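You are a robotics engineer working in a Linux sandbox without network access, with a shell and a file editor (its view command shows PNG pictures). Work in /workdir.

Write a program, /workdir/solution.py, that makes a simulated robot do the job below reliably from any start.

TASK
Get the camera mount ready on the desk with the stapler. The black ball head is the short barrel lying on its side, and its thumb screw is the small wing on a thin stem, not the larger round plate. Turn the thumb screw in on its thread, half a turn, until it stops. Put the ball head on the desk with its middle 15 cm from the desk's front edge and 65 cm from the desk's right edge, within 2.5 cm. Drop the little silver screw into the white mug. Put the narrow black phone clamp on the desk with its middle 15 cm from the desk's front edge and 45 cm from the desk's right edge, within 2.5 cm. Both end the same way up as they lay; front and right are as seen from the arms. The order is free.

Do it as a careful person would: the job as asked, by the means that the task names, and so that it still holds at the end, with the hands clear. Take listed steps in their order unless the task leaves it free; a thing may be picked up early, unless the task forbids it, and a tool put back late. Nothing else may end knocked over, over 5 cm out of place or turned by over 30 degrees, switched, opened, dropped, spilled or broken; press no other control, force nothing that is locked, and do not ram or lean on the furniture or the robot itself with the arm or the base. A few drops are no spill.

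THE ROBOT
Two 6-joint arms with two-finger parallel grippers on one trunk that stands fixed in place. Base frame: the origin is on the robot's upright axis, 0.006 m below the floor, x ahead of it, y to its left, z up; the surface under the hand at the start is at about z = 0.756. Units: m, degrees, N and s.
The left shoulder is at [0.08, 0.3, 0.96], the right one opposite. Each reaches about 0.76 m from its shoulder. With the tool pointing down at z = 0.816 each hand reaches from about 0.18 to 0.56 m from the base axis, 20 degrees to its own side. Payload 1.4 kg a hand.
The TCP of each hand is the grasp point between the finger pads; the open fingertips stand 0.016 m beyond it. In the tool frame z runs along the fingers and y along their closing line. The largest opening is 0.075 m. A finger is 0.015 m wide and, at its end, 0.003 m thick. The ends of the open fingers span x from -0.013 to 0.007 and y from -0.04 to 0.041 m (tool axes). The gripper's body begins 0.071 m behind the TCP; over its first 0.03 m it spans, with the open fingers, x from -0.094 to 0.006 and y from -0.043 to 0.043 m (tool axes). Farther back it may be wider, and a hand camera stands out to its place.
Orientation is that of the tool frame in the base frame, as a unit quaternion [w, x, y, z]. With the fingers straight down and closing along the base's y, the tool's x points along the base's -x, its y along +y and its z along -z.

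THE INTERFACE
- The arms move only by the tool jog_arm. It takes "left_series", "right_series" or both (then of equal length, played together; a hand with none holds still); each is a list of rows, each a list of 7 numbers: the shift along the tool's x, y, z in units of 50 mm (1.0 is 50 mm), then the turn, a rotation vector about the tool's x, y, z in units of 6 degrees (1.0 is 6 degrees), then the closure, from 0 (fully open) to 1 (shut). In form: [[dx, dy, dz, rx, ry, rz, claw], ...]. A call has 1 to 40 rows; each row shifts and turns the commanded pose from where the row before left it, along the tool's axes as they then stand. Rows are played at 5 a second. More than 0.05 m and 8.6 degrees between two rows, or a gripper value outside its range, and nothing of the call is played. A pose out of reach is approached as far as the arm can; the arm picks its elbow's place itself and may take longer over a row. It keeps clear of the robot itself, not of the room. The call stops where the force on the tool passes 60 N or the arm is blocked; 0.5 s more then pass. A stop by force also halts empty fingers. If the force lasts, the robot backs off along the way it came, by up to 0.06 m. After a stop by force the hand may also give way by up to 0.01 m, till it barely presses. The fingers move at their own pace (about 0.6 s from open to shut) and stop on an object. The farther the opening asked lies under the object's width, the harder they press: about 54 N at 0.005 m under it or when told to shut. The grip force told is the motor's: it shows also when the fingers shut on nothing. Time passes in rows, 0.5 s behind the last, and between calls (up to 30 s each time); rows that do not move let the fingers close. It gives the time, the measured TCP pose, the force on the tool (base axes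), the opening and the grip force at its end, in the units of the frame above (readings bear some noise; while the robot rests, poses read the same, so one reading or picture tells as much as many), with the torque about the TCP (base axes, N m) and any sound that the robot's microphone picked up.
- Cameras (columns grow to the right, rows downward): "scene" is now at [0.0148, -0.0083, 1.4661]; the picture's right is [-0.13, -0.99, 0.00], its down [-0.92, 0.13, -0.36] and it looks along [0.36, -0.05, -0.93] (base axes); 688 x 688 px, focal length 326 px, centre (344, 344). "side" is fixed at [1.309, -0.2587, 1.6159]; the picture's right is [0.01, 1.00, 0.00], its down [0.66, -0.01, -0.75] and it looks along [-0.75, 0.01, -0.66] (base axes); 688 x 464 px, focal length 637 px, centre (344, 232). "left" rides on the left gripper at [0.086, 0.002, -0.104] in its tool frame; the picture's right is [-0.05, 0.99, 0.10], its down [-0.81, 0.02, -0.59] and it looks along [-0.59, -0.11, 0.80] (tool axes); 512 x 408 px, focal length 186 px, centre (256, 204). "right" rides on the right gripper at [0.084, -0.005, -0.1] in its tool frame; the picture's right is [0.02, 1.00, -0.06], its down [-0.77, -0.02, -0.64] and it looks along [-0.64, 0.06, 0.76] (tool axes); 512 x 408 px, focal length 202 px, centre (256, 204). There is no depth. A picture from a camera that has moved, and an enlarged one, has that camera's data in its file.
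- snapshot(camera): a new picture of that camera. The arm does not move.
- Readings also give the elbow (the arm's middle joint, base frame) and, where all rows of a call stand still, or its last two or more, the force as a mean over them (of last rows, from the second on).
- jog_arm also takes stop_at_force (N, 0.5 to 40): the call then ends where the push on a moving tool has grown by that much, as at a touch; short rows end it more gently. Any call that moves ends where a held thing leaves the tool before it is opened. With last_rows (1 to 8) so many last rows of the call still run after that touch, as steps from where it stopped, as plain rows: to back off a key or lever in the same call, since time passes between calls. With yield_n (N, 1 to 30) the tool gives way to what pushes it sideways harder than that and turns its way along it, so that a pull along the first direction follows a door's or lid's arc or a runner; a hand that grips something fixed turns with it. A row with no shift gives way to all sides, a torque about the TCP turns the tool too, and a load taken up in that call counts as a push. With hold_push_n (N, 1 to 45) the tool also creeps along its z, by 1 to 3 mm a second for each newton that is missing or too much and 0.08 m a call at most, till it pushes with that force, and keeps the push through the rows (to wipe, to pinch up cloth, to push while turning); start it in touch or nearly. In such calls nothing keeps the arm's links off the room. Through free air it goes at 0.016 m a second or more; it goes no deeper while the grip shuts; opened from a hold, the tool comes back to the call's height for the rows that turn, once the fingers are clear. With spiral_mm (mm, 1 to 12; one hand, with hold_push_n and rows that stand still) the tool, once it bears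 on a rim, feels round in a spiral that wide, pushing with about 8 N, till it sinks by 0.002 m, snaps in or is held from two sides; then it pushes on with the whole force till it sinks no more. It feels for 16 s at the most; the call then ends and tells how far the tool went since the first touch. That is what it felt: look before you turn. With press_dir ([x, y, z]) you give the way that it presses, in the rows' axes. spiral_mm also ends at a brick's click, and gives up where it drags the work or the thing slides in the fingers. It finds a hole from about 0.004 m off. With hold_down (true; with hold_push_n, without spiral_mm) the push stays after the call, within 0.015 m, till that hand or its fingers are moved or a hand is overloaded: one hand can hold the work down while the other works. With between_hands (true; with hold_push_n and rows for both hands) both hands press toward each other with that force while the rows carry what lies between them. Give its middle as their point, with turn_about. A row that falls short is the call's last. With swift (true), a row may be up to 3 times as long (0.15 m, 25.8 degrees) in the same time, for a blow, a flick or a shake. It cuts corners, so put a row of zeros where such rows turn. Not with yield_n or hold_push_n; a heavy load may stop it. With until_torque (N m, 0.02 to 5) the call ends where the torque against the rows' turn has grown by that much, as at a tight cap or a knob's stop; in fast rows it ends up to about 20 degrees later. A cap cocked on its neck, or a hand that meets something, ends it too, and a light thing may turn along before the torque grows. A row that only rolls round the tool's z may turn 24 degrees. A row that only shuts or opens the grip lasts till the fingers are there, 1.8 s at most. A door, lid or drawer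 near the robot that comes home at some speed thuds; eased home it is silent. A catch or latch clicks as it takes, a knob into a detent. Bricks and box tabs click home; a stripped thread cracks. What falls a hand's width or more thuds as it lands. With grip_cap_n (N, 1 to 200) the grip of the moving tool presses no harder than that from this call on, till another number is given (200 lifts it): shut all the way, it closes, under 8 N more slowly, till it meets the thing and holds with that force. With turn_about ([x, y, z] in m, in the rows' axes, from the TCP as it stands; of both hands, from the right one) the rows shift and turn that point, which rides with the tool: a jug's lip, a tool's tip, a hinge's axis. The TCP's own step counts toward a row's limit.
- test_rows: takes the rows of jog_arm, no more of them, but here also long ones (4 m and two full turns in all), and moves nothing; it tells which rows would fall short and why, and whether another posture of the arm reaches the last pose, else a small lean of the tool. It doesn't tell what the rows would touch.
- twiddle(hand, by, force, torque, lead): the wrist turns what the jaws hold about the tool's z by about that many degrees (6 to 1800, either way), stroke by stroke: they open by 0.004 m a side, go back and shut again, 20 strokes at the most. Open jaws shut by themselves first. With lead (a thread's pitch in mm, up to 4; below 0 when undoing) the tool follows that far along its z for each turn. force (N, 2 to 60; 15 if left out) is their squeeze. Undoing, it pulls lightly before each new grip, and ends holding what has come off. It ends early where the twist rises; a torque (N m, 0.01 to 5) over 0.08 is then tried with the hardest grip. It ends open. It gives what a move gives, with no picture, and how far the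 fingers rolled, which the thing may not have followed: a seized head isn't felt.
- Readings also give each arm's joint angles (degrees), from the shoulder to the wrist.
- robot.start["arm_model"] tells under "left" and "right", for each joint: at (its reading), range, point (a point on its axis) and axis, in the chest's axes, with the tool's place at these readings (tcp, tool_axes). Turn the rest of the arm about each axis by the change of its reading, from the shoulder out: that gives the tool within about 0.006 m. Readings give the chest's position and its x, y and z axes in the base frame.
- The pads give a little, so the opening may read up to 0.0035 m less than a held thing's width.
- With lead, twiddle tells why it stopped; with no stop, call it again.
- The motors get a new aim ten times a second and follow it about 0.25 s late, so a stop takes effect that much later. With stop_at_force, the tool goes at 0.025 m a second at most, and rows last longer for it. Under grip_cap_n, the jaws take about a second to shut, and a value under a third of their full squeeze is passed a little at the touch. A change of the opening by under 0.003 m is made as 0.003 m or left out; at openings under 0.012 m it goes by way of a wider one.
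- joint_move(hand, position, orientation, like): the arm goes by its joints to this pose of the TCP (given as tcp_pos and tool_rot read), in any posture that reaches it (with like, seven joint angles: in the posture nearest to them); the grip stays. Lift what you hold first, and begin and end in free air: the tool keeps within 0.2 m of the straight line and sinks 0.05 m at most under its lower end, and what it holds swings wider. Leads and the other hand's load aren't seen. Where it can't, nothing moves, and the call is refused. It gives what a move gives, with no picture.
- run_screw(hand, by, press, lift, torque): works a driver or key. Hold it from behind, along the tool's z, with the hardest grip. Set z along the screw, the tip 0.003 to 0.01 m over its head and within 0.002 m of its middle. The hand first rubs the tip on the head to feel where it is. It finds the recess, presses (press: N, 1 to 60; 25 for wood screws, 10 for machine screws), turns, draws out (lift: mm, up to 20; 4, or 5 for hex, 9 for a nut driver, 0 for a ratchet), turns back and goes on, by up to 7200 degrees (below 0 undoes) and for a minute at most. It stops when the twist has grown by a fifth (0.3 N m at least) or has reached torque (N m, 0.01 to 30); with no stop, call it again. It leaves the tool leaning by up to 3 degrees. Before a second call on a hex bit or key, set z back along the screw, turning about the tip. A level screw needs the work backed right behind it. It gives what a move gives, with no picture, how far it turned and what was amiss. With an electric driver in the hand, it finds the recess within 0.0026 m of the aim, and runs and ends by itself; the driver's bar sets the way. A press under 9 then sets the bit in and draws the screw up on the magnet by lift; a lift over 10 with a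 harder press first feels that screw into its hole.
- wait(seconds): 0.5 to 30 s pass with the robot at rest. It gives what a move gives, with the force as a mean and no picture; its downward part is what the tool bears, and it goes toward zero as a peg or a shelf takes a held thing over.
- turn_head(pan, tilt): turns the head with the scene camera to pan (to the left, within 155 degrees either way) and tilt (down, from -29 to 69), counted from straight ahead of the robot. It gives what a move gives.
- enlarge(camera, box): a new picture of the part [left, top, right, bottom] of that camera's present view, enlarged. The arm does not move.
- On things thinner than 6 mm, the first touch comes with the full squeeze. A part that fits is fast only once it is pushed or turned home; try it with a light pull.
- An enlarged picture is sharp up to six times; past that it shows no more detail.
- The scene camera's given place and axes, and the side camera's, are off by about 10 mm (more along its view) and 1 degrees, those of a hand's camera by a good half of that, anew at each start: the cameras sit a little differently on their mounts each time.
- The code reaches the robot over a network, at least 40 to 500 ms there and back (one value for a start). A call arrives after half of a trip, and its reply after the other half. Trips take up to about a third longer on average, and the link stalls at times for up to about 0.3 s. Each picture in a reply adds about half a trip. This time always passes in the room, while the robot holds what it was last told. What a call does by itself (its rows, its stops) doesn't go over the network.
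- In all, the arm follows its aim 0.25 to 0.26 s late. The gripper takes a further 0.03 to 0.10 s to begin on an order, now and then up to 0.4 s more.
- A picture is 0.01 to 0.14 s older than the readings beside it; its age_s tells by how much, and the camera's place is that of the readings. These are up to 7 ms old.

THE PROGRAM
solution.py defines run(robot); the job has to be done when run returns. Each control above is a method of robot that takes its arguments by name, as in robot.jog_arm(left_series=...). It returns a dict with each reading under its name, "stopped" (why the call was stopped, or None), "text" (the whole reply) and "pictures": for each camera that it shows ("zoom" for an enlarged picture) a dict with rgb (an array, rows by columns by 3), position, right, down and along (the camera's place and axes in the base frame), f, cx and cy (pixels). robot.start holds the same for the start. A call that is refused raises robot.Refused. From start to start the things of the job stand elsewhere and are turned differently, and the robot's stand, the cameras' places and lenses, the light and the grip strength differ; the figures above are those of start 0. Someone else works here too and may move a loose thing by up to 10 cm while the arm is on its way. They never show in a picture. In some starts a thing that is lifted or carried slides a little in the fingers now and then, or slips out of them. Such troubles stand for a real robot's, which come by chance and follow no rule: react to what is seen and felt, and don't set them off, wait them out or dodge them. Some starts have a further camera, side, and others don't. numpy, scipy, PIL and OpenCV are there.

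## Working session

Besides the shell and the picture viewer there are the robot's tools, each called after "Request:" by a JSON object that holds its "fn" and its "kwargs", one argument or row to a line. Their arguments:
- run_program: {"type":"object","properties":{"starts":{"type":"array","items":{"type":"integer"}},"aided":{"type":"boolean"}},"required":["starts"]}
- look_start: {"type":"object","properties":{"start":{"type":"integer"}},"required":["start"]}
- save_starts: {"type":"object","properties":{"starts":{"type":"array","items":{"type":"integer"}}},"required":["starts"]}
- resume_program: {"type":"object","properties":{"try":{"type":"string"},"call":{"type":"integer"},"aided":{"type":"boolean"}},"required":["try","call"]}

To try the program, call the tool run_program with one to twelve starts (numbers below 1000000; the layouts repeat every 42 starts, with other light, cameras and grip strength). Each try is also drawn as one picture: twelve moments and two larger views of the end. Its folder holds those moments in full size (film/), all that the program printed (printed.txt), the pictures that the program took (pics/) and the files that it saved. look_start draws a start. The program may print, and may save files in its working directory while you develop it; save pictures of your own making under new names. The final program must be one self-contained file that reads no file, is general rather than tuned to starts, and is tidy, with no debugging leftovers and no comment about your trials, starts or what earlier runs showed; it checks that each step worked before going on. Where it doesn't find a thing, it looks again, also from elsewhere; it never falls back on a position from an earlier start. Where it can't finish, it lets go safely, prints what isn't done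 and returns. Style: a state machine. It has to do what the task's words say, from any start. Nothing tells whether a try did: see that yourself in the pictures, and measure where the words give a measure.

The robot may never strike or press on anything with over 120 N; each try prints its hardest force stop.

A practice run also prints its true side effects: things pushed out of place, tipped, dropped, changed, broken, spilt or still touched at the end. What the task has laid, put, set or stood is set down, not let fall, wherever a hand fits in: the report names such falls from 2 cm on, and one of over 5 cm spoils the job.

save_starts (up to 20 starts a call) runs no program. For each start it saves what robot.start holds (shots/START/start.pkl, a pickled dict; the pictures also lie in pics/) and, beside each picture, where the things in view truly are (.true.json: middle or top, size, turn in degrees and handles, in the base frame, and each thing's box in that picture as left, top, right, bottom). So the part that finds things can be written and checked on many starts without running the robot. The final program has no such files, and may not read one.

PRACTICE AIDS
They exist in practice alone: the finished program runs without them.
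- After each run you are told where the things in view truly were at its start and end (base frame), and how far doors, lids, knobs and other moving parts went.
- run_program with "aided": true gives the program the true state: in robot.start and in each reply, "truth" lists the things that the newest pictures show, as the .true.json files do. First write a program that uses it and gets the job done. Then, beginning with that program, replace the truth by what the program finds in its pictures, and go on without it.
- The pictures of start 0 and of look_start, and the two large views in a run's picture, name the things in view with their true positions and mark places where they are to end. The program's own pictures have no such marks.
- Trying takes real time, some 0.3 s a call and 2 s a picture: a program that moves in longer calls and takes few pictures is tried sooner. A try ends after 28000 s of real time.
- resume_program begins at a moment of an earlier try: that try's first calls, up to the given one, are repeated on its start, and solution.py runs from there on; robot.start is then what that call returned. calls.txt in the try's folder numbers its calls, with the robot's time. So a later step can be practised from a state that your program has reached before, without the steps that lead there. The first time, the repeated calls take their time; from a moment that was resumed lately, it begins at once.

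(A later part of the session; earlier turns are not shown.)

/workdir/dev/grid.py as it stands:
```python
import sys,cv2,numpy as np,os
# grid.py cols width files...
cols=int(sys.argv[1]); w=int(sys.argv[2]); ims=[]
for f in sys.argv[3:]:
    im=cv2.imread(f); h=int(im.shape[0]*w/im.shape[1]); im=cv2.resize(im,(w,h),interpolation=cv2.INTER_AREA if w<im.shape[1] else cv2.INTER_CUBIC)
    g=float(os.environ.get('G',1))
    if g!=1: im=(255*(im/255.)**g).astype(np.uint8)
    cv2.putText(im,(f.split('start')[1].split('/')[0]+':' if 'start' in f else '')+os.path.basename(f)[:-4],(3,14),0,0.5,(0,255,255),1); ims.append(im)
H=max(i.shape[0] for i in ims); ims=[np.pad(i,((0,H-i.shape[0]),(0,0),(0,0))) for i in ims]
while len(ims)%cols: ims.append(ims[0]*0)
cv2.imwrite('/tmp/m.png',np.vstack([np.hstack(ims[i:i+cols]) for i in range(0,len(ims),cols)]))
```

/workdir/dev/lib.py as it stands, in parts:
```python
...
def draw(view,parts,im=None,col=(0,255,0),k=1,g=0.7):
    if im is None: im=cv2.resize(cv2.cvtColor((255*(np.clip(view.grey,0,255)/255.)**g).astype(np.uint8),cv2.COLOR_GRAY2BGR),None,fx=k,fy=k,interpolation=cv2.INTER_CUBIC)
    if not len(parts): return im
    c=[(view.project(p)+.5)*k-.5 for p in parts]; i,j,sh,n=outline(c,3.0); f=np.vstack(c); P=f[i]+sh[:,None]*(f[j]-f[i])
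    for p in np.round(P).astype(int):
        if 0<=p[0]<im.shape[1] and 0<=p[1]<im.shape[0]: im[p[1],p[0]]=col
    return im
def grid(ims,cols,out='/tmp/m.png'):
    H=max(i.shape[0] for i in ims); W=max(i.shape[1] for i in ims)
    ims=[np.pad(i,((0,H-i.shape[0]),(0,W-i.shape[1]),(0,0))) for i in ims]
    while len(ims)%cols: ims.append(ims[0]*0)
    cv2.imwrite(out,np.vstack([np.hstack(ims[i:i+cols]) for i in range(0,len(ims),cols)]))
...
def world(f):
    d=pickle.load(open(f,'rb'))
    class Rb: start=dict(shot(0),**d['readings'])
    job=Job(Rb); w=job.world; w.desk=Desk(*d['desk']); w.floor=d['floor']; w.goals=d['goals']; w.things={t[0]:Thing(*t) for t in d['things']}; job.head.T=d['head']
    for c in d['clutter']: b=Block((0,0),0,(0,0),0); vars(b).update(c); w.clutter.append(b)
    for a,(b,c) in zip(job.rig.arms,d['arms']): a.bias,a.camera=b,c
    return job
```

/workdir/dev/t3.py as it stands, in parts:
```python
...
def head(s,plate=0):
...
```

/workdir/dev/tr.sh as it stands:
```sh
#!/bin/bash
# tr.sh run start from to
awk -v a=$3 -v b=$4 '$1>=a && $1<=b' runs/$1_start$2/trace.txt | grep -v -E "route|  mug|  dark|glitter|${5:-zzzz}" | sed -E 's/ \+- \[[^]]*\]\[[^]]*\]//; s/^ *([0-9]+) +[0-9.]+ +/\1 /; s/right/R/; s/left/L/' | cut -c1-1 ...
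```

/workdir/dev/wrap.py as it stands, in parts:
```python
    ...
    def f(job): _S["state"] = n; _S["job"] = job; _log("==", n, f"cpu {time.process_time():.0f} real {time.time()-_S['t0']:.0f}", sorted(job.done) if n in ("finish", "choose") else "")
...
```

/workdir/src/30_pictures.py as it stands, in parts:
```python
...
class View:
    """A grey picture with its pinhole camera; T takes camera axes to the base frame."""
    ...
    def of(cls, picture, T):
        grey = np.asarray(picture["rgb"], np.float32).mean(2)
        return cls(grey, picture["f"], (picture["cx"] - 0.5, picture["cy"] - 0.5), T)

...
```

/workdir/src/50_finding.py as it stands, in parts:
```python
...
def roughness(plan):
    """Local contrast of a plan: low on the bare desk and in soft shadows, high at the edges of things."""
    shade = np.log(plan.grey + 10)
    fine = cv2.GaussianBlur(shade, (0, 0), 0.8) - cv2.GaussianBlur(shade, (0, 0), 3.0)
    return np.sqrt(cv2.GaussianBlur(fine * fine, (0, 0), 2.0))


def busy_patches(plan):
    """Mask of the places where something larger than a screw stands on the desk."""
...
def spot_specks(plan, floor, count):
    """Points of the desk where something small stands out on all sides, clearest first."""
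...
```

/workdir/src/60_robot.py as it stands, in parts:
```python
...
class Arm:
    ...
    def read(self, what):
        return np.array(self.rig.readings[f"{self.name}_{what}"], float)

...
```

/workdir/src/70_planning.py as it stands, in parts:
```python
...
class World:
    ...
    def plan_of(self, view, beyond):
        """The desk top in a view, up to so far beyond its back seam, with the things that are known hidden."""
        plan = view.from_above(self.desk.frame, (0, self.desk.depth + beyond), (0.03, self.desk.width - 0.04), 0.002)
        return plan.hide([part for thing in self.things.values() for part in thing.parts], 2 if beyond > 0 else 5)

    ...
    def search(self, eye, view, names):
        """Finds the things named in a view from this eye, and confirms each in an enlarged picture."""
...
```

```bash
cd /workdir && cat src/50_finding.py
```

```text
# --------------------------------------------------------------------------- finding the desk and the things

Desk = namedtuple("Desk", "frame depth width")  # frame: origin in the front right corner, x to the back, y to the left


def masked_mean(values, valid, axis):
    return (values * valid).sum(axis) / (valid.sum(axis) + 0.1 * valid.shape[axis])


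def seam_map(plan):
    """How much each place of a plan looks like a thin dark line on a light top, from 0 to 1."""
    light = np.median(plan.grey[~plan.hidden])
    groove = cv2.morphologyEx(plan.grey, cv2.MORPH_BLACKHAT, disc(5)) / light
    return np.clip(groove / 0.1 - 0.3, 0, 1) * ~plan.hidden * (cv2.blur(plan.grey, (9, 9)) > 0.6 * light)


def step_profile(plan, axis, part):
    """How clearly a straight step in brightness crosses a part of the plan, for each row (axis 0) or column."""
    window = (31, 1) if axis == 0 else (1, 31)
    slope = np.abs(np.gradient(cv2.blur(np.log(plan.grey + 10), window), axis=axis))
    valid = cv2.blur(plan.hidden.astype(np.float32), window) == 0
    profile = masked_mean(np.minimum(slope / 0.015, 1)[part], valid[part], 1 - axis)
    return profile - ndimage.median_filter(profile, 21)


def find_desk(view, height):
    """The desk, from its front and right edges and from its seams to the desks behind it and to its left."""
    plan = view.from_above(pose((0, 0, height)), (0.0, 1.2), (-0.9, 0.9), 0.003)
    seams = seam_map(plan)
    points = plan.on_plane(np.argwhere(seams > 0)[:, ::-1], height)
    turns, distances = np.arange(-60, 60, 0.15), np.arange(0.45, 1.1, 0.002)
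    votes = np.array([np.histogram(points @ rot("z", turn)[:, 0], distances, weights=seams[seams > 0])[0]
                      for turn in turns])
    votes = ndimage.gaussian_filter1d(votes, 1.0) - ndimage.gaussian_filter1d(votes, 6.0)
    k, m = np.unravel_index(votes.argmax(), votes.shape)
    back = pose((0, 0, height), rot("z", turns[k])) @ pose((distances[m] + 0.001, 0, 0))

    pixel, beyond, side = 0.002, 0.4, 1.1
    plan = view.from_above(back, (-0.75, beyond), (-side, side), pixel)
    seams, row = seam_map(plan), round(beyond / pixel)
    on_desks = np.s_[:row + round(0.5 / pixel)]
    along = ndimage.uniform_filter1d(seams[row - 3:row + 4].max(0), 30)
    right = step_profile(plan, 1, on_desks) + np.roll(along, 15) - np.roll(along, -15)
    left = masked_mean(seams[on_desks], ~plan.hidden[on_desks], 0)
    front = step_profile(plan, 0, np.s_[:, round(0.3 / pixel):round(1.8 / pixel)])
    scale = np.arange(0.9, 1.1, 0.001)[:, None]
    columns = np.arange(round((side + 0.25) / pixel), round(2 * side / pixel) - 20)
    widths, depths = (np.round(size * scale / pixel).astype(int) for size in (DESK_WIDTH, DESK_DEPTH))
    left = ndimage.maximum_filter1d(left, 3)[columns - widths]
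    score = right[columns] + left + front[row + depths]
    k, m = np.unravel_index(score.argmax(), score.shape)
    if votes.max() < 15 or score[k, m] < 0.6:
        return None
    depth = depths[k, 0] * pixel
    return Desk(back @ pose((-depth, side - columns[m] * pixel, 0)), depth, widths[k, 0] * pixel)


class Thing:
    """A thing of the job as it lies on the desk; bend is the angle of the ball head's camera plate."""

    LIFT = {"ball head": BARREL_RADIUS, "screw": 0.0052, "clamp": 0.0, "mug": 0.0}

    def __init__(self, name, floor, x, y, turn, scale=1.0, bend=0.0):
        self.name, self.floor, self.turn, self.scale, self.bend = name, floor, turn, scale, bend
        self.at = np.array([x, y, floor + scale * self.LIFT[name]])
        self.pose = pose(self.at, rot("z", turn))
        shape = ball_head(bend) if name == "ball head" else {"screw": SCREW, "clamp": CLAMP, "mug": MUG}[name]
        self.shape = [part * scale for part in shape]
        self.parts = [apply(self.pose, part) for part in self.shape]

    def put(self, at, turn):
        return Thing(self.name, self.floor, at[0], at[1], turn, self.scale, self.bend)

    def blocks(self):
        blocks = [Block.around(part) for part in self.parts]
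        if self.name == "mug":
            blocks[0] = Block(self.at, 0, (0, 0), blocks[0].top, MUG_RADIUS * self.scale)
        return blocks


def dark_mask(view, width):
    """Where the picture is much darker than the top around it, for patches of up to this many pixels."""
    around = cv2.morphologyEx(view.smooth, cv2.MORPH_CLOSE, np.ones((int(width) | 1,) * 2, np.uint8))
    return (view.smooth < 0.55 * around) & ~view.hidden


def fit_lying(view, guesses, reach, grain, polarity, contrast, spread):
    """Slides the guesses over the picture by up to reach (m) and refines the best; gives the thing and its quality."""
    first = guesses[0]
    per_metre = view.pixels_per_metre(first.at)
    grain = max(grain * per_metre, 0.8)
    scores, shifts = match_outlines(view, [g.parts for g in guesses], reach * per_metre, grain, polarity, contrast)
    found = []
    for k in np.argsort(-scores)[:4]:
        x, y, _ = view.on_plane(view.project(first.at) + shifts[k], first.at[2])
        start = [x, y, guesses[k].turn, first.scale, guesses[k].bend][:len(spread)]
        fit = fit_outline(view, lambda values: Thing(first.name, first.floor, *values).parts, start, spread,
                          2.5 * grain, polarity, contrast / 6)
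        found.append((fit.quality + scores[k] / 2, Thing(first.name, first.floor, *fit.values), fit.quality))
    return max(found, key=lambda entry: entry[0])[1:]


def recognise_dark(view, name, at):
    """The ball head or the clamp near a point of the desk, and how well it explains the dark patch there."""
    turns, bends = (range(0, 360, 12), (0, 35, 70, 105)) if name == "ball head" else (range(0, 180, 8), (0,))
    guesses = [Thing(name, at[2], at[0], at[1], turn, bend=bend) for turn in turns for bend in bends]
    spread = [0.01, 0.01, 15, 0.02, 30][:5 if name == "ball head" else 4]
    thing, quality = fit_lying(view, guesses, 0.04, 0.002, 1, 0.3 * np.median(view.grey), spread)
    per_metre = view.pixels_per_metre(at)
    dark, shape = dark_mask(view, 0.08 * per_metre), silhouette(view, thing.parts)
    near, shown = silhouette(view, thing.parts, 0.012 * per_metre), shape & ~view.hidden
    overlap = (dark & shown).sum() / (((dark & near) | shown).sum() + 0.03 * shape.sum() + 1)
    return thing, quality * overlap


def edge_directions(image):
    """Strength of the edges in an image, and their direction as the cosine and sine of twice its angle."""
    down, across = np.gradient(image)
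    twice = 2 * np.arctan2(down, across)
    return np.hypot(down, across)[..., None], np.dstack([np.cos(twice), np.sin(twice)])


def match_glitter(view, shapes, reach):
    """Slides each shape of a shiny thing over the picture, up to reach pixels; gives the best scores and shifts.

    A shape scores where sharp edges follow its parts' outlines, with sharp detail inside it and none beside it.
    """
    middle = np.vstack(shapes[0]).mean(0)
    shrink = view.pixels_per_metre(middle) / 2500
    half = int(reach / shrink) + 30
    to_source = np.c_[np.eye(2) * shrink, view.project(middle) - half * shrink]
    layers = (cv2.GaussianBlur(np.log(view.grey + 10), (0, 0), max(0.8, 0.8 * shrink)), np.float32(view.hidden))
    shade, hidden = (cv2.warpAffine(layer, to_source, (2 * half + 1,) * 2, borderMode=cv2.BORDER_REPLICATE,
                                    flags=cv2.INTER_CUBIC | cv2.WARP_INVERSE_MAP) for layer in layers)
    strength, direction = edge_directions(shade - cv2.GaussianBlur(shade, (0, 0), 2.0))
    strength = np.tanh(np.maximum(strength - 1.5 * np.median(strength), 0) / 0.012) * (hidden < 0.5)[..., None]
    detail = np.float32(np.dstack([strength, strength * direction]))
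    stencil = View(np.zeros((61, 61), np.float32), view.f / shrink,
                   (view.centre - view.project(middle)) / shrink + 30, view.T)
    scores, shifts = [], []
    for parts in shapes:
        inside, beside = silhouette(stencil, parts), silhouette(stencil, parts, 7) & ~silhouette(stencil, parts, 2)
        drawing = np.float32(inside)
        drawing += 0.5 * silhouette(stencil, [min(parts, key=lambda part: np.linalg.norm(part.mean(0) - view.eye))])
        weight, wanted = edge_directions(cv2.GaussianBlur(drawing, (0, 0), 1.2))
        pattern = np.dstack([0.5 * inside / inside.sum() - 0.5 * beside / beside.sum(), wanted * weight / weight.sum()])
        _, best, _, where = cv2.minMaxLoc(cv2.matchTemplate(detail, np.float32(pattern), cv2.TM_CCORR))
        scores.append(best)
        shifts.append((np.array(where) + 30 - half) * shrink)
    return np.array(scores), np.array(shifts)


def recognise_screw(view, at):
    """The little screw near a point of the desk, and how well its shape and its silver shade match there."""
    guesses = [Thing("screw", at[2], at[0], at[1], turn) for turn in range(0, 360, 10)]
    scores, shifts = match_glitter(view, [guess.parts for guess in guesses], 0.012 * view.pixels_per_metre(at))
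    best = guesses[scores.argmax()]
    screw = best.put(view.on_plane(view.project(best.at) + shifts[scores.argmax()], best.at[2]), best.turn)
    black = np.mean(view.smooth[silhouette(view, screw.parts, 1)] < 0.35 * np.median(view.grey))
    return screw, scores.max() * (1 - black)


def mug_rim(floor, x, y, scale):
    return [MUG_RIM * scale + (x, y, floor)]


def spot_mug(plan, floor):
    """Where a plan shows the light ring of a mug's rim most clearly, and at what size."""
    middle = plan.on_plane(plan.size / 2, floor + MUG_HEIGHT)
    scales = (0.9, 0.95, 1.0, 1.05, 1.1)
    rims = [mug_rim(floor, *middle[:2], scale) for scale in scales]
    scores, shifts = match_outlines(plan.ridges(7), rims, plan.size / 2, 1.3, -1, 0.04 * np.median(plan.grey))
    k = scores.argmax()
    centre = rims[k][0].mean(0)
    return Thing("mug", floor, *plan.on_plane(plan.project(centre) + shifts[k], centre[2])[:2], 0, scales[k])


def recognise_mug(view, guess):
    """The mug from its rim and its handle, and how much of the rim the picture shows."""
    per_metre = view.pixels_per_metre(guess.at + MUG_HEIGHT * UP)
    fit = fit_outline(view.ridges(0.006 * per_metre), lambda values: mug_rim(guess.floor, *values),
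                      [*guess.at[:2], guess.scale], [0.01, 0.01, 0.06], 0.005 * per_metre, -1, 1.5)
    x, y, scale = fit.values
    ridges, turns = view.ridges(0.018 * per_metre), np.arange(0, 360, 4)
    rim = mug_rim(guess.floor, x, y, scale)
    light = np.where(silhouette(view, rim, 2), 0, np.sqrt(ridges.smooth.clip(0)))
    arcs = np.array([apply(pose((x, y, guess.floor), rot("z", turn)), MUG_HANDLE * scale) for turn in turns])
    evidence = ndimage.gaussian_filter1d(sample(light, view.project(arcs)).mean(1), 1, mode="wrap")
    return Thing("mug", guess.floor, x, y, turns[evidence.argmax()], scale), fit.quality


def patches(plan, mask, floor, smallest):
    """The connected patches of a mask that cover at least this area, as points on the desk, largest first."""
    count, labels = cv2.connectedComponents(mask.astype(np.uint8))
    area = np.bincount(labels.ravel(), minlength=count) / plan.pixels_per_metre(floor * UP) ** 2
    return [plan.on_plane(np.argwhere(labels == k)[:, ::-1], floor)
            for k in np.argsort(-area) if k and area[k] >= smallest]


def roughness(plan):
    """Local contrast of a plan: low on the bare desk and in soft shadows, high at the edges of things."""
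    shade = np.log(plan.grey + 10)
    fine = cv2.GaussianBlur(shade, (0, 0), 0.8) - cv2.GaussianBlur(shade, (0, 0), 3.0)
    return np.sqrt(cv2.GaussianBlur(fine * fine, (0, 0), 2.0))


def busy_patches(plan):
    """Mask of the places where something larger than a screw stands on the desk."""
    rough = roughness(plan)
    busy = (rough > max(0.022, 4 * np.median(rough[~plan.hidden]))) & ~plan.hidden
    solid = ndimage.binary_fill_holes(cv2.morphologyEx(busy.astype(np.uint8), cv2.MORPH_CLOSE, disc(9)))
    solid &= ~plan.hidden
    cores = cv2.erode(solid.astype(np.uint8), disc(17))
    return cv2.erode(ndimage.binary_dilation(cores, iterations=20, mask=solid).astype(np.uint8), disc(7))


def find_clutter(plan, floor):
    """Blocks around whatever else stands on the desk."""
    return [Block.around(points + CLUTTER_HEIGHT * UP) for points in patches(plan, busy_patches(plan), floor, 4e-4)]


def spot_specks(plan, floor, count):
    """Points of the desk where something small stands out on all sides, clearest first."""
    shade = cv2.GaussianBlur(np.log(plan.grey + 10), (0, 0), 0.7)
    bars = [np.ones((1, 13)), np.ones((13, 1)), np.eye(9), np.eye(9)[::-1]]
    stands_out = sum(np.min([cv2.morphologyEx(shade, way, bar.astype(np.uint8)) for bar in bars], 0)
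                     for way in (cv2.MORPH_BLACKHAT, cv2.MORPH_TOPHAT))
    free = ~plan.hidden & (cv2.dilate(busy_patches(plan), disc(5)) == 0)
    stands_out = cv2.GaussianBlur(stands_out * free, (0, 0), 2.0)
    clear = stands_out > 1.5 * np.median(stands_out[free]) + 0.01
    peaks = np.argwhere((stands_out == ndimage.maximum_filter(stands_out, 11)) & clear)
    peaks = peaks[np.argsort(-stands_out[tuple(peaks.T)])[:count]]
    return plan.on_plane(peaks[:, ::-1], floor + 0.004) - 0.004 * UP
```

```bash
cd /workdir && cat src/30_pictures.py; dev/tr.sh 014 30 158 164; dev/tr.sh 014 11 0 12;  dev/tr.sh 014 11 43 106 "route|settle"; cat dev/lib.py
```

```text
# --------------------------------------------------------------------------- pictures

def camera_pose(picture):
    axes = np.stack([picture[k] for k in ("right", "down", "along")], 1)
    return pose(picture["position"], Rotation.from_matrix(axes).as_matrix())


class View:
    """A grey picture with its pinhole camera; T takes camera axes to the base frame."""

    def __init__(self, grey, f, centre, T):
        self.grey, self.f, self.centre, self.T = grey, float(f), np.array(centre, float), T
        self.smooth = cv2.GaussianBlur(grey, (0, 0), 0.9)
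        self.size = np.array(grey.shape[::-1])
        self.eye = T[:3, 3]
        self.hidden = np.zeros(grey.shape, bool)

    @classmethod
    def of(cls, picture, T):
        grey = np.asarray(picture["rgb"], np.float32).mean(2)
        return cls(grey, picture["f"], (picture["cx"] - 0.5, picture["cy"] - 0.5), T)

    def hide(self, parts, grow):
        self.hidden |= silhouette(self, parts, grow)
        return self

    def only_near(self, point, radius):
        pixels = np.dstack(np.meshgrid(*map(np.arange, self.size)))
        self.hidden |= np.linalg.norm(self.on_plane(pixels, point[2]) - point, axis=2) > radius
        return self

    def from_above(self, frame, xs, ys, pixel):
        """The picture redrawn as a plan of a rectangle in a level frame, x upward and y to the left."""
        x, y, height = apply(inverse(frame), self.eye)
        T = pose(self.eye, frame[:3, :3] @ np.array([[0, -1, 0], [-1, 0, 0], [0, 0, -1]]))
        u, v = np.meshgrid(np.arange(xs[1], xs[0], -pixel), np.arange(ys[1], ys[0], -pixel), indexing="ij")
        source = self.project(apply(frame, np.stack([u, v, 0 * u], -1))).astype(np.float32)
        shrink = pixel * self.f / np.linalg.norm([x - np.mean(xs), y - np.mean(ys), height])
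        grey = cv2.GaussianBlur(self.grey, (0, 0), max(0.3, 0.4 * shrink))
        plan = View(cv2.remap(grey, source, None, cv2.INTER_LINEAR, borderMode=cv2.BORDER_REPLICATE),
                    height / pixel, ((ys[1] - y) / pixel, (xs[1] - x) / pixel), T)
        plan.hidden = cv2.remap(self.hidden.astype(np.uint8), source, None, cv2.INTER_NEAREST, borderValue=1) > 0
        return plan

    def ridges(self, width):
        """The same view, showing only how much light lines of up to this many pixels stand out."""
        view = View(cv2.morphologyEx(self.smooth, cv2.MORPH_TOPHAT, disc(width)), self.f, self.centre, self.T)
        view.hidden = self.hidden
        return view

    def pixels_per_metre(self, point):
        return self.f / max(float(self.depth(point)), 0.02)

    def depth(self, points):
        return (np.asarray(points, float) - self.eye) @ self.T[:3, 2]

    def project(self, points):
        p = (np.asarray(points, float) - self.eye) @ self.T[:3, :3]
        return self.centre + self.f * p[..., :2] / np.maximum(p[..., 2:], 0.005)

    def rays(self, pixels):
        p = (np.asarray(pixels, float) - self.centre) / self.f
        return unit(np.concatenate([p, np.ones_like(p[..., :1])], -1) @ self.T[:3, :3].T)

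    def on_plane(self, pixels, z):
        d = self.rays(pixels)
        return self.eye + d * (z - self.eye[2]) / np.minimum(d[..., 2:], -1e-3)

    def shows(self, pixels, margin=0):
        inside = np.all((pixels >= margin) & (pixels <= self.size - 1 - margin), -1)
        at = np.clip(np.round(pixels), 0, self.size - 1).astype(int)
        return inside & ~self.hidden[at[..., 1], at[..., 0]]


def disc(width):
    return cv2.getStructuringElement(cv2.MORPH_ELLIPSE, (int(width) | 1,) * 2)


def sample(image, pixels):
    """Interpolated values of an image at an array of pixel places."""
    return ndimage.map_coordinates(image, [pixels[..., 1], pixels[..., 0]], order=1, mode="nearest")


def silhouette(view, parts, grow=0):
    """Mask of convex parts as the view would show them."""
    mask = np.zeros(view.grey.shape, np.uint8)
    for part in parts:
        corners = np.clip(view.project(part), -20000, 20000)
        cv2.fillConvexPoly(mask, cv2.convexHull(np.round(corners * 8).astype(np.int32)), 1, shift=3)
    if grow and mask.any():
        return cv2.distanceTransform(1 - mask, cv2.DIST_L2, 3) <= grow
    return mask > 0


def outline(corners, spacing):
    """Points on the common outline of convex parts, each as (corner, next corner, share), with outward normals."""
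    hulls, first = [], 0
    for px in corners:
        i = cv2.convexHull(px.astype(np.float32), returnPoints=False)[:, 0]
        j = np.roll(i, -1)
        edge = px[j] - px[i]
        normal = unit(edge[:, ::-1] * [1, -1])
        normal *= np.sign(np.sum(normal * (px[i] - px[i].mean(0))))
        hulls.append((i + first, j + first, px[i], edge, normal))
        first += len(px)
    found = []
    for k, (i, j, start, edge, normal) in enumerate(hulls):
        length = np.linalg.norm(edge, axis=1)
        ends = np.cumsum(length)
        along = np.arange(spacing / 2, ends[-1], max(spacing, ends[-1] / 600))
        e = np.searchsorted(ends, along)
        share = 1 - (ends[e] - along) / length[e]
        points = start[e] + share[:, None] * edge[e]
        free = np.ones(len(e), bool)
        for m, other in enumerate(hulls):
            if m != k:
                free &= (points @ other[4].T - np.sum(other[2] * other[4], 1)).max(1) > 1.0
        found.append((i[e][free], j[e][free], share[free], normal[e][free]))
    return [np.concatenate(column) for column in zip(*found)]


def match_outlines(view, shapes, reach, grain, polarity, contrast):
    """Slides each shape's outline over the picture, up to reach pixels; gives the best scores and their shifts."""
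    blurred = cv2.GaussianBlur(view.grey, (0, 0), grain) * (2.5 * grain / contrast)
    slopes = np.stack(np.gradient(blurred)[::-1] + (view.hidden,), -1).astype(np.float32)
    slopes[[0, -1], :, 2] = slopes[:, [0, -1], 2] = 1
    across, down = (np.arange(-r, r + grain / 2, grain) for r in np.broadcast_to(reach, 2))
    scores, shifts = [], []
    for parts in shapes:
        corners = [view.project(part) for part in parts]
        i, j, share, normals = outline(corners, 2.5 * grain)
        flat = np.vstack(corners)
        points = flat[i] + share[:, None] * (flat[j] - flat[i]) + 0.5
        found = slopes[np.clip(down[:, None, None] + points[:, 1], 0, view.size[1] - 1).astype(int),
                       np.clip(across[:, None] + points[:, 0], 0, view.size[0] - 1).astype(int)]
        slope = found[..., 0] * normals[:, 0] + found[..., 1] * normals[:, 1]
        askew = np.abs(found[..., 0] * normals[:, 1] - found[..., 1] * normals[:, 0])
        merit = np.tanh((slope * polarity if polarity else np.abs(slope)) - 0.5 * askew)
        score = np.where(found[..., 2] > 0, 0.2, merit).mean(2)
        row, column = np.unravel_index(score.argmax(), score.shape)
        scores.append(score[row, column])
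        shifts.append((across[column], down[row]))
    return np.array(scores), np.array(shifts)


def find_edges(grey, points, normals, reach, polarity):
    """Offset along each normal to the nearest clear edge (dark inside for polarity 1, any for 0), and its strength."""
    steps = np.arange(-math.ceil(reach) - 2, math.ceil(reach) + 3.0)
    profile = sample(grey, points[:, None] + steps[:, None] * normals[:, None])
    slope = profile[:, 2:] - profile[:, :-2]
    slope = slope * polarity if polarity else np.abs(slope)
    steps = steps[1:-1]
    peak = (slope[:, 1:-1] >= slope[:, :-2]) & (slope[:, 1:-1] >= slope[:, 2:])
    merit = peak * slope[:, 1:-1] * np.exp(-0.5 * (steps[1:-1] / reach) ** 2)
    best, rows = merit.argmax(1) + 1, np.arange(len(points))
    a, b, c = slope[rows, best - 1], slope[rows, best], slope[rows, best + 1]
    fine = np.clip(0.5 * (a - c) / np.minimum(a - 2 * b + c, -1e-6), -0.5, 0.5)
    return steps[best] + fine, np.where(merit.max(1) > 0, b, 0)


Fit = namedtuple("Fit", "values quality covariance")


def fit_outline(view, build, start, spread, reach, polarity=1, contrast=6.0, prior=None):
    """Moves the values of build(values) -> convex parts until their outline lies on the picture's edges.

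    spread (standard deviations, or a covariance) tells how far the values may lie from prior (or start);
    reach is in pixels. The quality is the share of the visible outline that ends on an edge.
    """
    values = np.array(start, float)
    root = np.diag(spread) if np.ndim(spread) == 1 else np.linalg.cholesky(spread)
    prior = values.copy() if prior is None else np.array(prior, float)
    for width in np.concatenate([np.geomspace(max(reach, 3), 3, 7), [3, 3, 3]]):
        corners = [view.project(part) for part in build(values)]
        i, j, share, normals = outline(corners, 3.0)
        flat = np.vstack(corners)
        points = flat[i] + share[:, None] * (flat[j] - flat[i])
        seen = view.shows(points, 3)
        if seen.sum() < 12:
            return Fit(values, 0.0, root @ root.T)
        i, j, share, normals, points = i[seen], j[seen], share[seen, None], normals[seen], points[seen]
        offset, strength = find_edges(view.smooth, points, normals, width, polarity)
        J = np.empty((len(points), len(values)))
        for k, step in enumerate(root.T * 1e-3):
            move = (view.project(np.vstack(build(values + step))) - flat) / 1e-3
            J[:, k] = np.sum((move[i] + share * (move[j] - move[i])) * normals, 1)
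        trust = np.clip(strength / contrast - 0.5, 0, 1) / (2.0 + width / 3) ** 2
        change = np.zeros(len(values))
        for _ in range(4):
            weight = trust / (1 + ((offset - J @ change) / (width / 3)) ** 2)
            H = J.T @ (J * weight[:, None]) + np.eye(len(values))
            change = np.linalg.solve(H, J.T @ (weight * offset) + np.linalg.solve(root, prior - values))
        values = values + root @ change
    on_edge = (np.abs(offset - J @ change) < 1.8) & (strength > contrast)
    return Fit(values, float(on_edge.mean()), root @ np.linalg.solve(H, root.T))


158 == choose cpu 28 real 305 ['mug', 'screw', 'thumb screw']
163 things ball head [338 -408] False clutter 3
163 == look_around cpu 33 real 319 
163 == take_to_goal cpu 33 real 319 
163 take mug R margin 36 cost 0.0 [-30 23 95] [-120 -17 0]
0 == prepare cpu 0 real 0 
5 desk ('[210 -705 748]', -2.9, '[606 1190]')
10 things ball head [249 -13] clamp [354 84] True clutter 4
43 desk ('[212 -709 744]', -2.9, '[610 1196]')
43 == choose cpu 8 real 86 ['mug']
51 things ball head [251 -9] clamp [357 88] True clutter 5
51 == look_around cpu 14 real 104 
51 == take_screw cpu 14 real 104 
51 take screw L margin 57 cost 0.0 [-1 -2 11] [90 -2 0]
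53 sight L [2.8 -7.2 -3.2][-1.2 -0.5 -0.0]  False
53 TROUBLE adopt the thing is not where it was
53 == recover cpu 15 real 110 
54 == choose cpu 16 real 114 ['mug']
63 things ball head [251 -9] clamp [357 88] False clutter 5
63 == look_around cpu 21 real 130 
65 sight R [-4.7 -4.3 2.4][-4.3 -2.4 0.6] q0.97 True
98 sight R [-5.6 -1.8 2.0][-3.6 -4.8 1.0] q0.58 False
98 TROUBLE adopt the thing is not where it was
105 == take_screw cpu 30 real 226 
105 take screw R margin 60 cost 0.0 [-1 2 11] [-90 -2 0]
import glob,pickle,json,os,sys,time
for _f in sorted(glob.glob('/workdir/src/*.py')): exec(compile(open(_f).read(),_f,'exec'))
np.set_printoptions(precision=4,suppress=True,linewidth=170)
def shot(s): return pickle.load(open(f'/workdir/shots/{s}/start.pkl','rb'))
def truth(s):
    d={}
    for k in (s%42+42,s%42):
      for f in glob.glob(f'/workdir/shots/{k}/pics/*.true.json'):
        for t in json.load(open(f))['things']: d[t['name']]=t
    return d
def draw(view,parts,im=None,col=(0,255,0),k=1,g=0.7):
    if im is None: im=cv2.resize(cv2.cvtColor((255*(np.clip(view.grey,0,255)/255.)**g).astype(np.uint8),cv2.COLOR_GRAY2BGR),None,fx=k,fy=k,interpolation=cv2.INTER_CUBIC)
    if not len(parts): return im
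    c=[(view.project(p)+.5)*k-.5 for p in parts]; i,j,sh,n=outline(c,3.0); f=np.vstack(c); P=f[i]+sh[:,None]*(f[j]-f[i])
    for p in np.round(P).astype(int):
        if 0<=p[0]<im.shape[1] and 0<=p[1]<im.shape[0]: im[p[1],p[0]]=col
    return im
def grid(ims,cols,out='/tmp/m.png'):
    H=max(i.shape[0] for i in ims); W=max(i.shape[1] for i in ims)
    ims=[np.pad(i,((0,H-i.shape[0]),(0,W-i.shape[1]),(0,0))) for i in ims]
    while len(ims)%cols: ims.append(ims[0]*0)
    cv2.imwrite(out,np.vstack([np.hstack(ims[i:i+cols]) for i in range(0,len(ims),cols)]))
def label(im,t): cv2.putText(im,str(t),(3,14),0,0.5,(0,255,255),1); return im
def world(f):
    d=pickle.load(open(f,'rb'))
    class Rb: start=dict(shot(0),**d['readings'])
    job=Job(Rb); w=job.world; w.desk=Desk(*d['desk']); w.floor=d['floor']; w.goals=d['goals']; w.things={t[0]:Thing(*t) for t in d['things']}; job.head.T=d['head']
    for c in d['clutter']: b=Block((0,0),0,(0,0),0); vars(b).update(c); w.clutter.append(b)
    for a,(b,c) in zip(job.rig.arms,d['arms']): a.bias,a.camera=b,c
    return job
```

```bash
cd /workdir && awk '$1>=158 && $1<=163' runs/014_start30/trace.txt | cut -c1-140; echo; awk '($1>=43 && $1<=63)|| ($1>=98 && $1<=106)' runs/014_start11/trace.txt | grep -E "glit|~|thing" | cut -c1-140; ls runs/014_start30/fits | grep -E "^(159|16[0-3])"; ls runs/014_start11/fits | grep -E "^0(4[4-9]|5|6[0-3])"
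```

```text
158  275.6 == choose cpu 28 real 305 ['mug', 'screw', 'thumb screw']
160  275.6   mug [533 -409 742] turn 124 s1.036 q0.95
161  275.6   dark ball head [637 -448 760] turn 153 s0.995 bend 105 q0.53
162  275.6   dark clamp [703 -26 742] turn 2 s0.999 bend 0 q0.37
163  275.6   dark clamp [298 -50 742] turn 60 s1.012 bend 0 q0.30
163  275.6   things ball head [338 -408] False clutter 3
163  275.6 == look_around cpu 33 real 319 
163  275.6 == take_to_goal cpu 33 real 319 
163  275.6   take mug right margin 36 cost 0.0 [-30 23 95] [-120 -17 0]
163  275.6   route right [-88 286 1002 -0 15 0] [-69 292 980 2 15 0] [-42 349 946 3 15 0] [-26 424 925 5 17 0] [-18 481 882 22 17 0] 0.4s

 48   88.1   glitter q0.21 turn 90 [320 -201 750]
 49   88.1   glitter q0.10 turn 110 [438 311 750]
 50   88.1   glitter q0.02 turn 120 [540 5 750]
 51   88.1   glitter q0.55 turn 350 [267 443 750]
 51   88.1   things ball head [251 -9] clamp [357 88] True clutter 5
 53  103.3   glitter q0.20 turn 180 [265 441 750]
 53  103.3 TROUBLE adopt the thing is not where it was
 59  108.4   glitter q0.22 turn 150 [320 -201 750]
 60  108.4   glitter q0.10 turn 110 [438 311 750]
 61  108.4   glitter q0.35 turn 180 [256 218 750]
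 62  108.4   glitter q0.02 turn 90 [540 5 750]
 63  108.4   glitter q0.35 turn 280 [258 258 750]
 63  108.4   things ball head [251 -9] clamp [357 88] False clutter 5
 98  209.0 TROUBLE adopt the thing is not where it was
100  209.0   glitter q0.71 turn 10 [420 -278 750]
105  229.1   glitter q0.82 turn 30 [416 -290 750]
160_mug.jpg
161_ball.jpg
162_clam.jpg
163_clam.jpg
163_world.pkl
045_mug.jpg
046_ball.jpg
047_clam.jpg
048_screw.jpg
049_screw.jpg
050_screw.jpg
051_screw.jpg
051_world.pkl
053_screw.jpg
056_mug.jpg
057_ball.jpg
058_clam.jpg
059_screw.jpg
060_screw.jpg
061_screw.jpg
062_screw.jpg
063_screw.jpg
```

```bash
cd /workdir && python dev/grid.py 4 340 runs/014_start30/fits/16[123]_*.jpg runs/014_start11/fits/0{48,51,59,61,63}_screw.jpg runs/014_start11/fits/100_screw.jpg runs/014_start30/fits/20[345]_*.jpg
```

```text
(no output)
```

View /tmp/m.png

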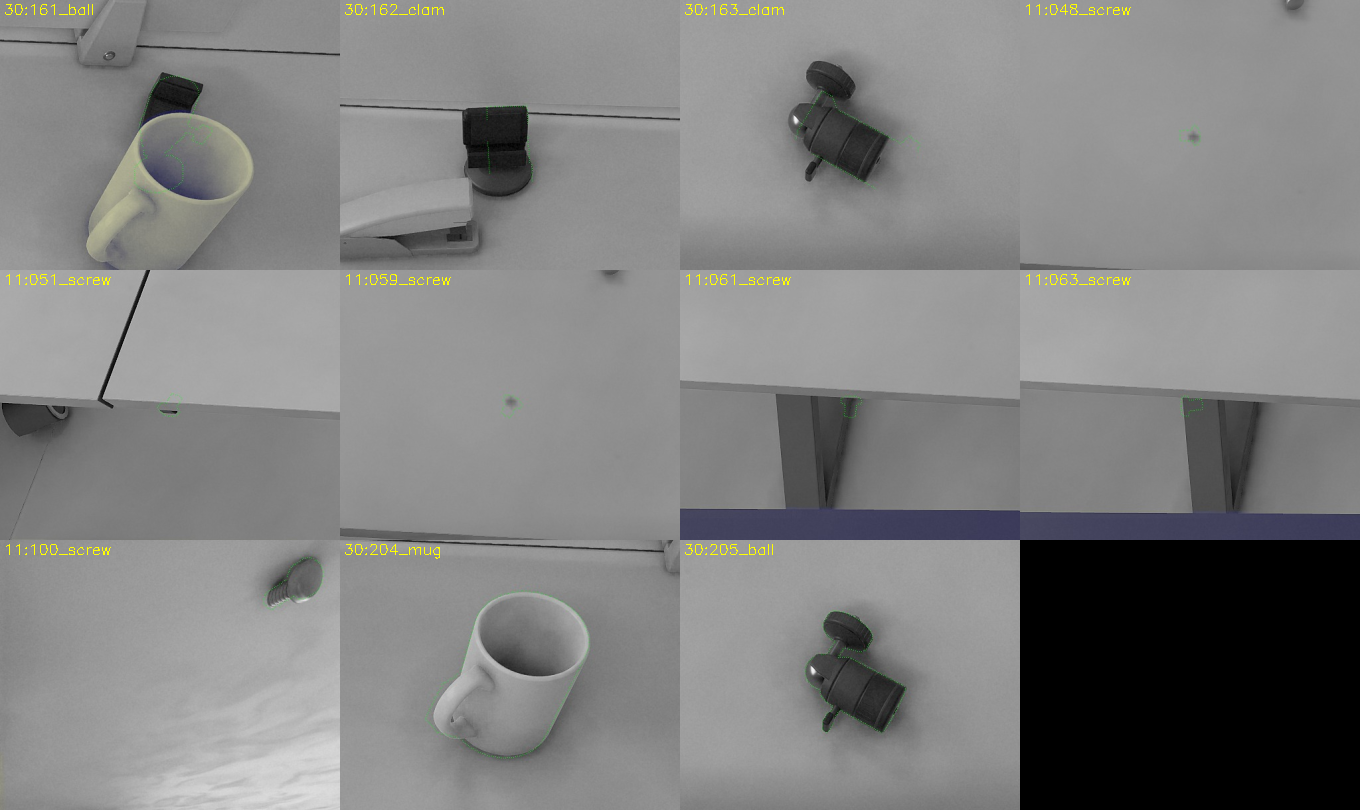

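```bash
cd /workdir && ls runs/014_start11/pics | grep scene | head -20; cat > /tmp/a.py <<'E'
exec(open('/workdir/dev/lib.py').read())
from PIL import Image
def pic(f):
    d=json.load(open(f[:-4]+'.json')); d['rgb']=np.array(Image.open(f).convert('RGB')); return d
job=world('runs/014_start11/fits/051_world.pkl'); w=job.world; w.things.pop('screw')
fs=sorted(glob.glob('runs/014_start11/pics/*scene.png'))
print(fs)
v=View.of(pic(fs[int(sys.argv[1])]),job.head.T)
plan=w.plan_of(v,-0.045); b=busy_patches(plan); r=roughness(plan)
print(np.median(r), spot_specks(plan,w.floor,8))
im=draw(plan,[]); im[b>0,2]=255
grid([im,cv2.cvtColor(np.uint8(np.clip(r/0.044*255,0,255)),8)],1)
im=cv2.imread('/tmp/m.png'); cv2.imwrite('/tmp/m.png',cv2.resize(im,None,fx=1.7,fy=1.7))
E
python /tmp/a.py 6
```

```text
000_scene.json
000_scene.png
006_scene.json
006_scene.png
007_scene.json
007_scene.png
008_scene.json
008_scene.png
056_scene.json
056_scene.png
057_scene.json
057_scene.png
070_scene.json
070_scene.png
168_scene.json
168_scene.png
265_scene.json
265_scene.png
308_scene.json
308_scene.png
['runs/014_start11/pics/000_scene.png', 'runs/014_start11/pics/006_scene.png', 'runs/014_start11/pics/007_scene.png', 'runs/014_start11/pics/008_scene.png', 'runs/014_start11/pics/056_scene.png', 'runs/014_start11/pics/057_scene.png', 'runs/014_start11/pics/070_scene.png', 'runs/014_start11/pics/168_scene.png', 'runs/014_start11/pics/265_scene.png', 'runs/014_start11/pics/308_scene.png']
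0.0030857178 [[ 0.3227 -0.2013  0.7439]
 [ 0.4398  0.3107  0.7439]
 [ 0.2579  0.2182  0.7439]
 [ 0.5421  0.0049  0.7439]
 [ 0.2599  0.2579  0.7439]
 [ 0.2274 -0.3957  0.7439]
 [ 0.2368 -0.207   0.7439]
 [ 0.5013  0.3455  0.7439]]
```

View /tmp/m.png

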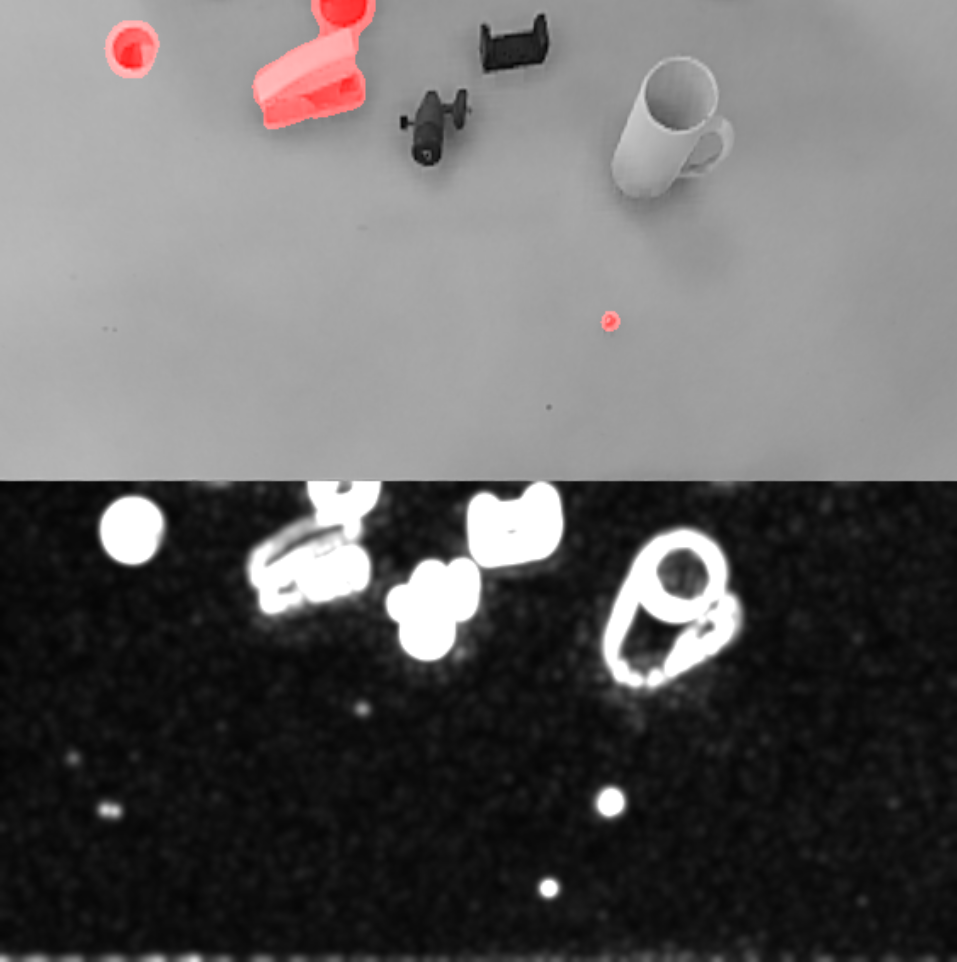

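```bash
cd /workdir && python - <<'E'
import glob,re,collections
for key in ("dark ball head","dark clamp","glitter"):
    qs=[]
    for f in glob.glob('runs/01[34]_start*/trace.txt'):
        for l in open(f):
            if key in l: qs.append(float(re.search(r' q(-?[\d.]+)',l).group(1)))
    c=collections.Counter(int(q*20)/20 for q in qs); print(key,sorted(c.items()))
E
dev/tr.sh 014 20 172 306 "settle|grip" | cut -c1-190
```

```text
dark ball head [(0.5, 4), (0.6, 1), (0.65, 32), (0.7, 77), (0.75, 25), (0.8, 2)]
dark clamp [(0.0, 5), (0.05, 30), (0.1, 1), (0.15, 2), (0.2, 11), (0.25, 13), (0.3, 27), (0.35, 4), (0.45, 1), (0.5, 7), (0.55, 2), (0.6, 2), (0.65, 12), (0.7, 20), (0.75, 18), (0.8, 13), (0.85, 44), (0.9, 10)]
glitter [(0.0, 28), (0.05, 14), (0.1, 19), (0.15, 16), (0.2, 15), (0.25, 9), (0.3, 5), (0.35, 5), (0.4, 4), (0.45, 16), (0.5, 7), (0.55, 10), (0.6, 19), (0.65, 17), (0.7, 22), (0.75, 5), (0.8, 3)]
172 things ball head [1 3] clamp [399 11] False clutter 4
172 == look_around cpu 36 real 369 
172 == take_to_goal cpu 36 real 369 
172 take mug R margin 25 cost 0.0 [-28 22 90] [45 -17 -0]
174 sight R [-1.0 3.3 3.7][-1.7 -2.6 -0.6] q0.79 True
178 sight R [-1.6 4.6 3.8][-2.0 -2.8 -0.8] q0.78 True
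192 ~ furniture screw [0.539, -0.176, 0.786] -164.0 111
192 ~ mug [0.555, -0.202, 0.821] -26.0 2
193 ~ furniture screw [0.543, -0.174, 0.792] -164.0 112
193 ~ mug [0.558, -0.2, 0.827] -26.0 1
193 == set_down cpu 38 real 399 
194 ~ furniture screw [0.48, -0.079, 0.776] -162.0 110
194 ~ mug [0.496, -0.105, 0.809] -26.0 3
195 ~ furniture screw [0.486, -0.077, 0.779] -162.0 112
195 ~ mug [0.501, -0.104, 0.813] -26.0 1
197 ~ furniture screw [0.484, -0.08, 0.774] -164.0 111
197 ~ mug [0.499, -0.106, 0.809] -26.0 1
199 ~ furniture screw [0.488, -0.078, 0.772] -163.0 112
199 ~ mug [0.503, -0.104, 0.806] -26.0 1
201 ~ furniture screw [0.493, -0.078, 0.772] -164.0 113
201 ~ mug [0.507, -0.104, 0.806] -27.0 0
204 touch R n7 [475.2 -69.5 850.5]
208 == choose cpu 39 real 428 ['ball head', 'mug', 'screw', 'thumb screw']
212 things ball head [1 3] clamp [399 11] False clutter 4
212 == look_around cpu 44 real 442 
212 == take_to_goal cpu 44 real 442 
212 take clamp R margin 4 cost 11.1 [-34 2 19] [-20 -48 -0]
214 sight R [-2.5 2.8 8.2][-1.1 -3.7 -0.8] q0.88 True
221 sight R [-0.7 2.4 4.5][-1.0 -3.5 -0.7] q0.92 True
235 ~ phone clamp [0.758, -0.232, 0.773] -73.0 0
237 ~ phone clamp [0.719, -0.234, 0.775] -73.0 2
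238 ~ phone clamp [0.72, -0.239, 0.798] -73.0 1
239 seat [-2.5 0.0 -2.6][-0.2 -0.6 -0.1] q1.00 w33.2
239 == set_down cpu 47 real 479 
240 ~ phone clamp [0.351, 0.153, 0.792] -31.0 2
241 seat [0.0 -0.0 0.0][-0.0 -0.0 0.0] q1.00 w33.2
242 ~ phone clamp [0.35, 0.158, 0.79] -30.0 4
243 ~ phone clamp [0.348, 0.156, 0.783] -30.0 3
244 ~ phone clamp [0.349, 0.159, 0.786] -30.0 3
246 ~ phone clamp [0.351, 0.162, 0.789] -30.0 4
248 ~ phone clamp [0.351, 0.162, 0.783] -30.0 4
249 ~ phone clamp [0.352, 0.162, 0.779] -30.0 4
251 ~ phone clamp [0.353, 0.164, 0.776] -30.0 5
252 ~ phone clamp [0.355, 0.167, 0.776] -30.0 6
254 ~ phone clamp [0.357, 0.171, 0.777] -30.0 7
255 touch R n11 [349.3 141.2 772.2]
256 ~ phone clamp [0.349, 0.158, 0.775] -30.0 3
260 == choose cpu 48 real 522 ['ball head', 'screw', 'thumb screw']
264 things ball head [1 3] clamp [1 400] False clutter 4
264 == look_around cpu 53 real 534 
264 == take_to_goal cpu 53 real 534 
264 take clamp R margin 32 cost 0.0 [-34 0 21] [0 -17 0]
267 sight R [-5.6 10.5 -1.8][1.2 -4.0 -0.5] q0.99 True
271 sight R [-6.1 10.7 -2.4][1.2 -4.0 -0.3] q0.97 True
283 ~ phone clamp [0.348, 0.158, 0.794] -30.0 1
284 seat [-3.1 0.1 2.0][-0.0 0.3 0.1] q1.00 w33.2
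284 == set_down cpu 58 real 567 
285 ~ phone clamp [0.349, -0.25, 0.8] -60.0 2
286 seat [-0.6 0.0 0.7][-0.0 0.1 -0.0] q1.00 w33.2
287 ~ phone clamp [0.347, -0.251, 0.788] -60.0 2
289 ~ phone clamp [0.351, -0.249, 0.79] -60.0 2
291 ~ phone clamp [0.355, -0.249, 0.788] -60.0 2
292 ~ phone clamp [0.354, -0.249, 0.783] -60.0 2
294 ~ phone clamp [0.355, -0.249, 0.777] -60.0 2
295 ~ phone clamp [0.357, -0.249, 0.774] -60.0 2
297 touch R n8 [327.7 -251.1 775.9]
299 ~ phone clamp [0.351, -0.25, 0.774] -60.0 2
302 == choose cpu 60 real 601 ['ball head', 'screw', 'thumb screw']
306 things ball head [1 3] clamp [7 -14] False clutter 4
306 == look_around cpu 65 real 612 
306 == take_to_goal cpu 65 real 612 
306 take clamp R margin 58 cost 0.0 [24 0 21] [0 -17 0]
```

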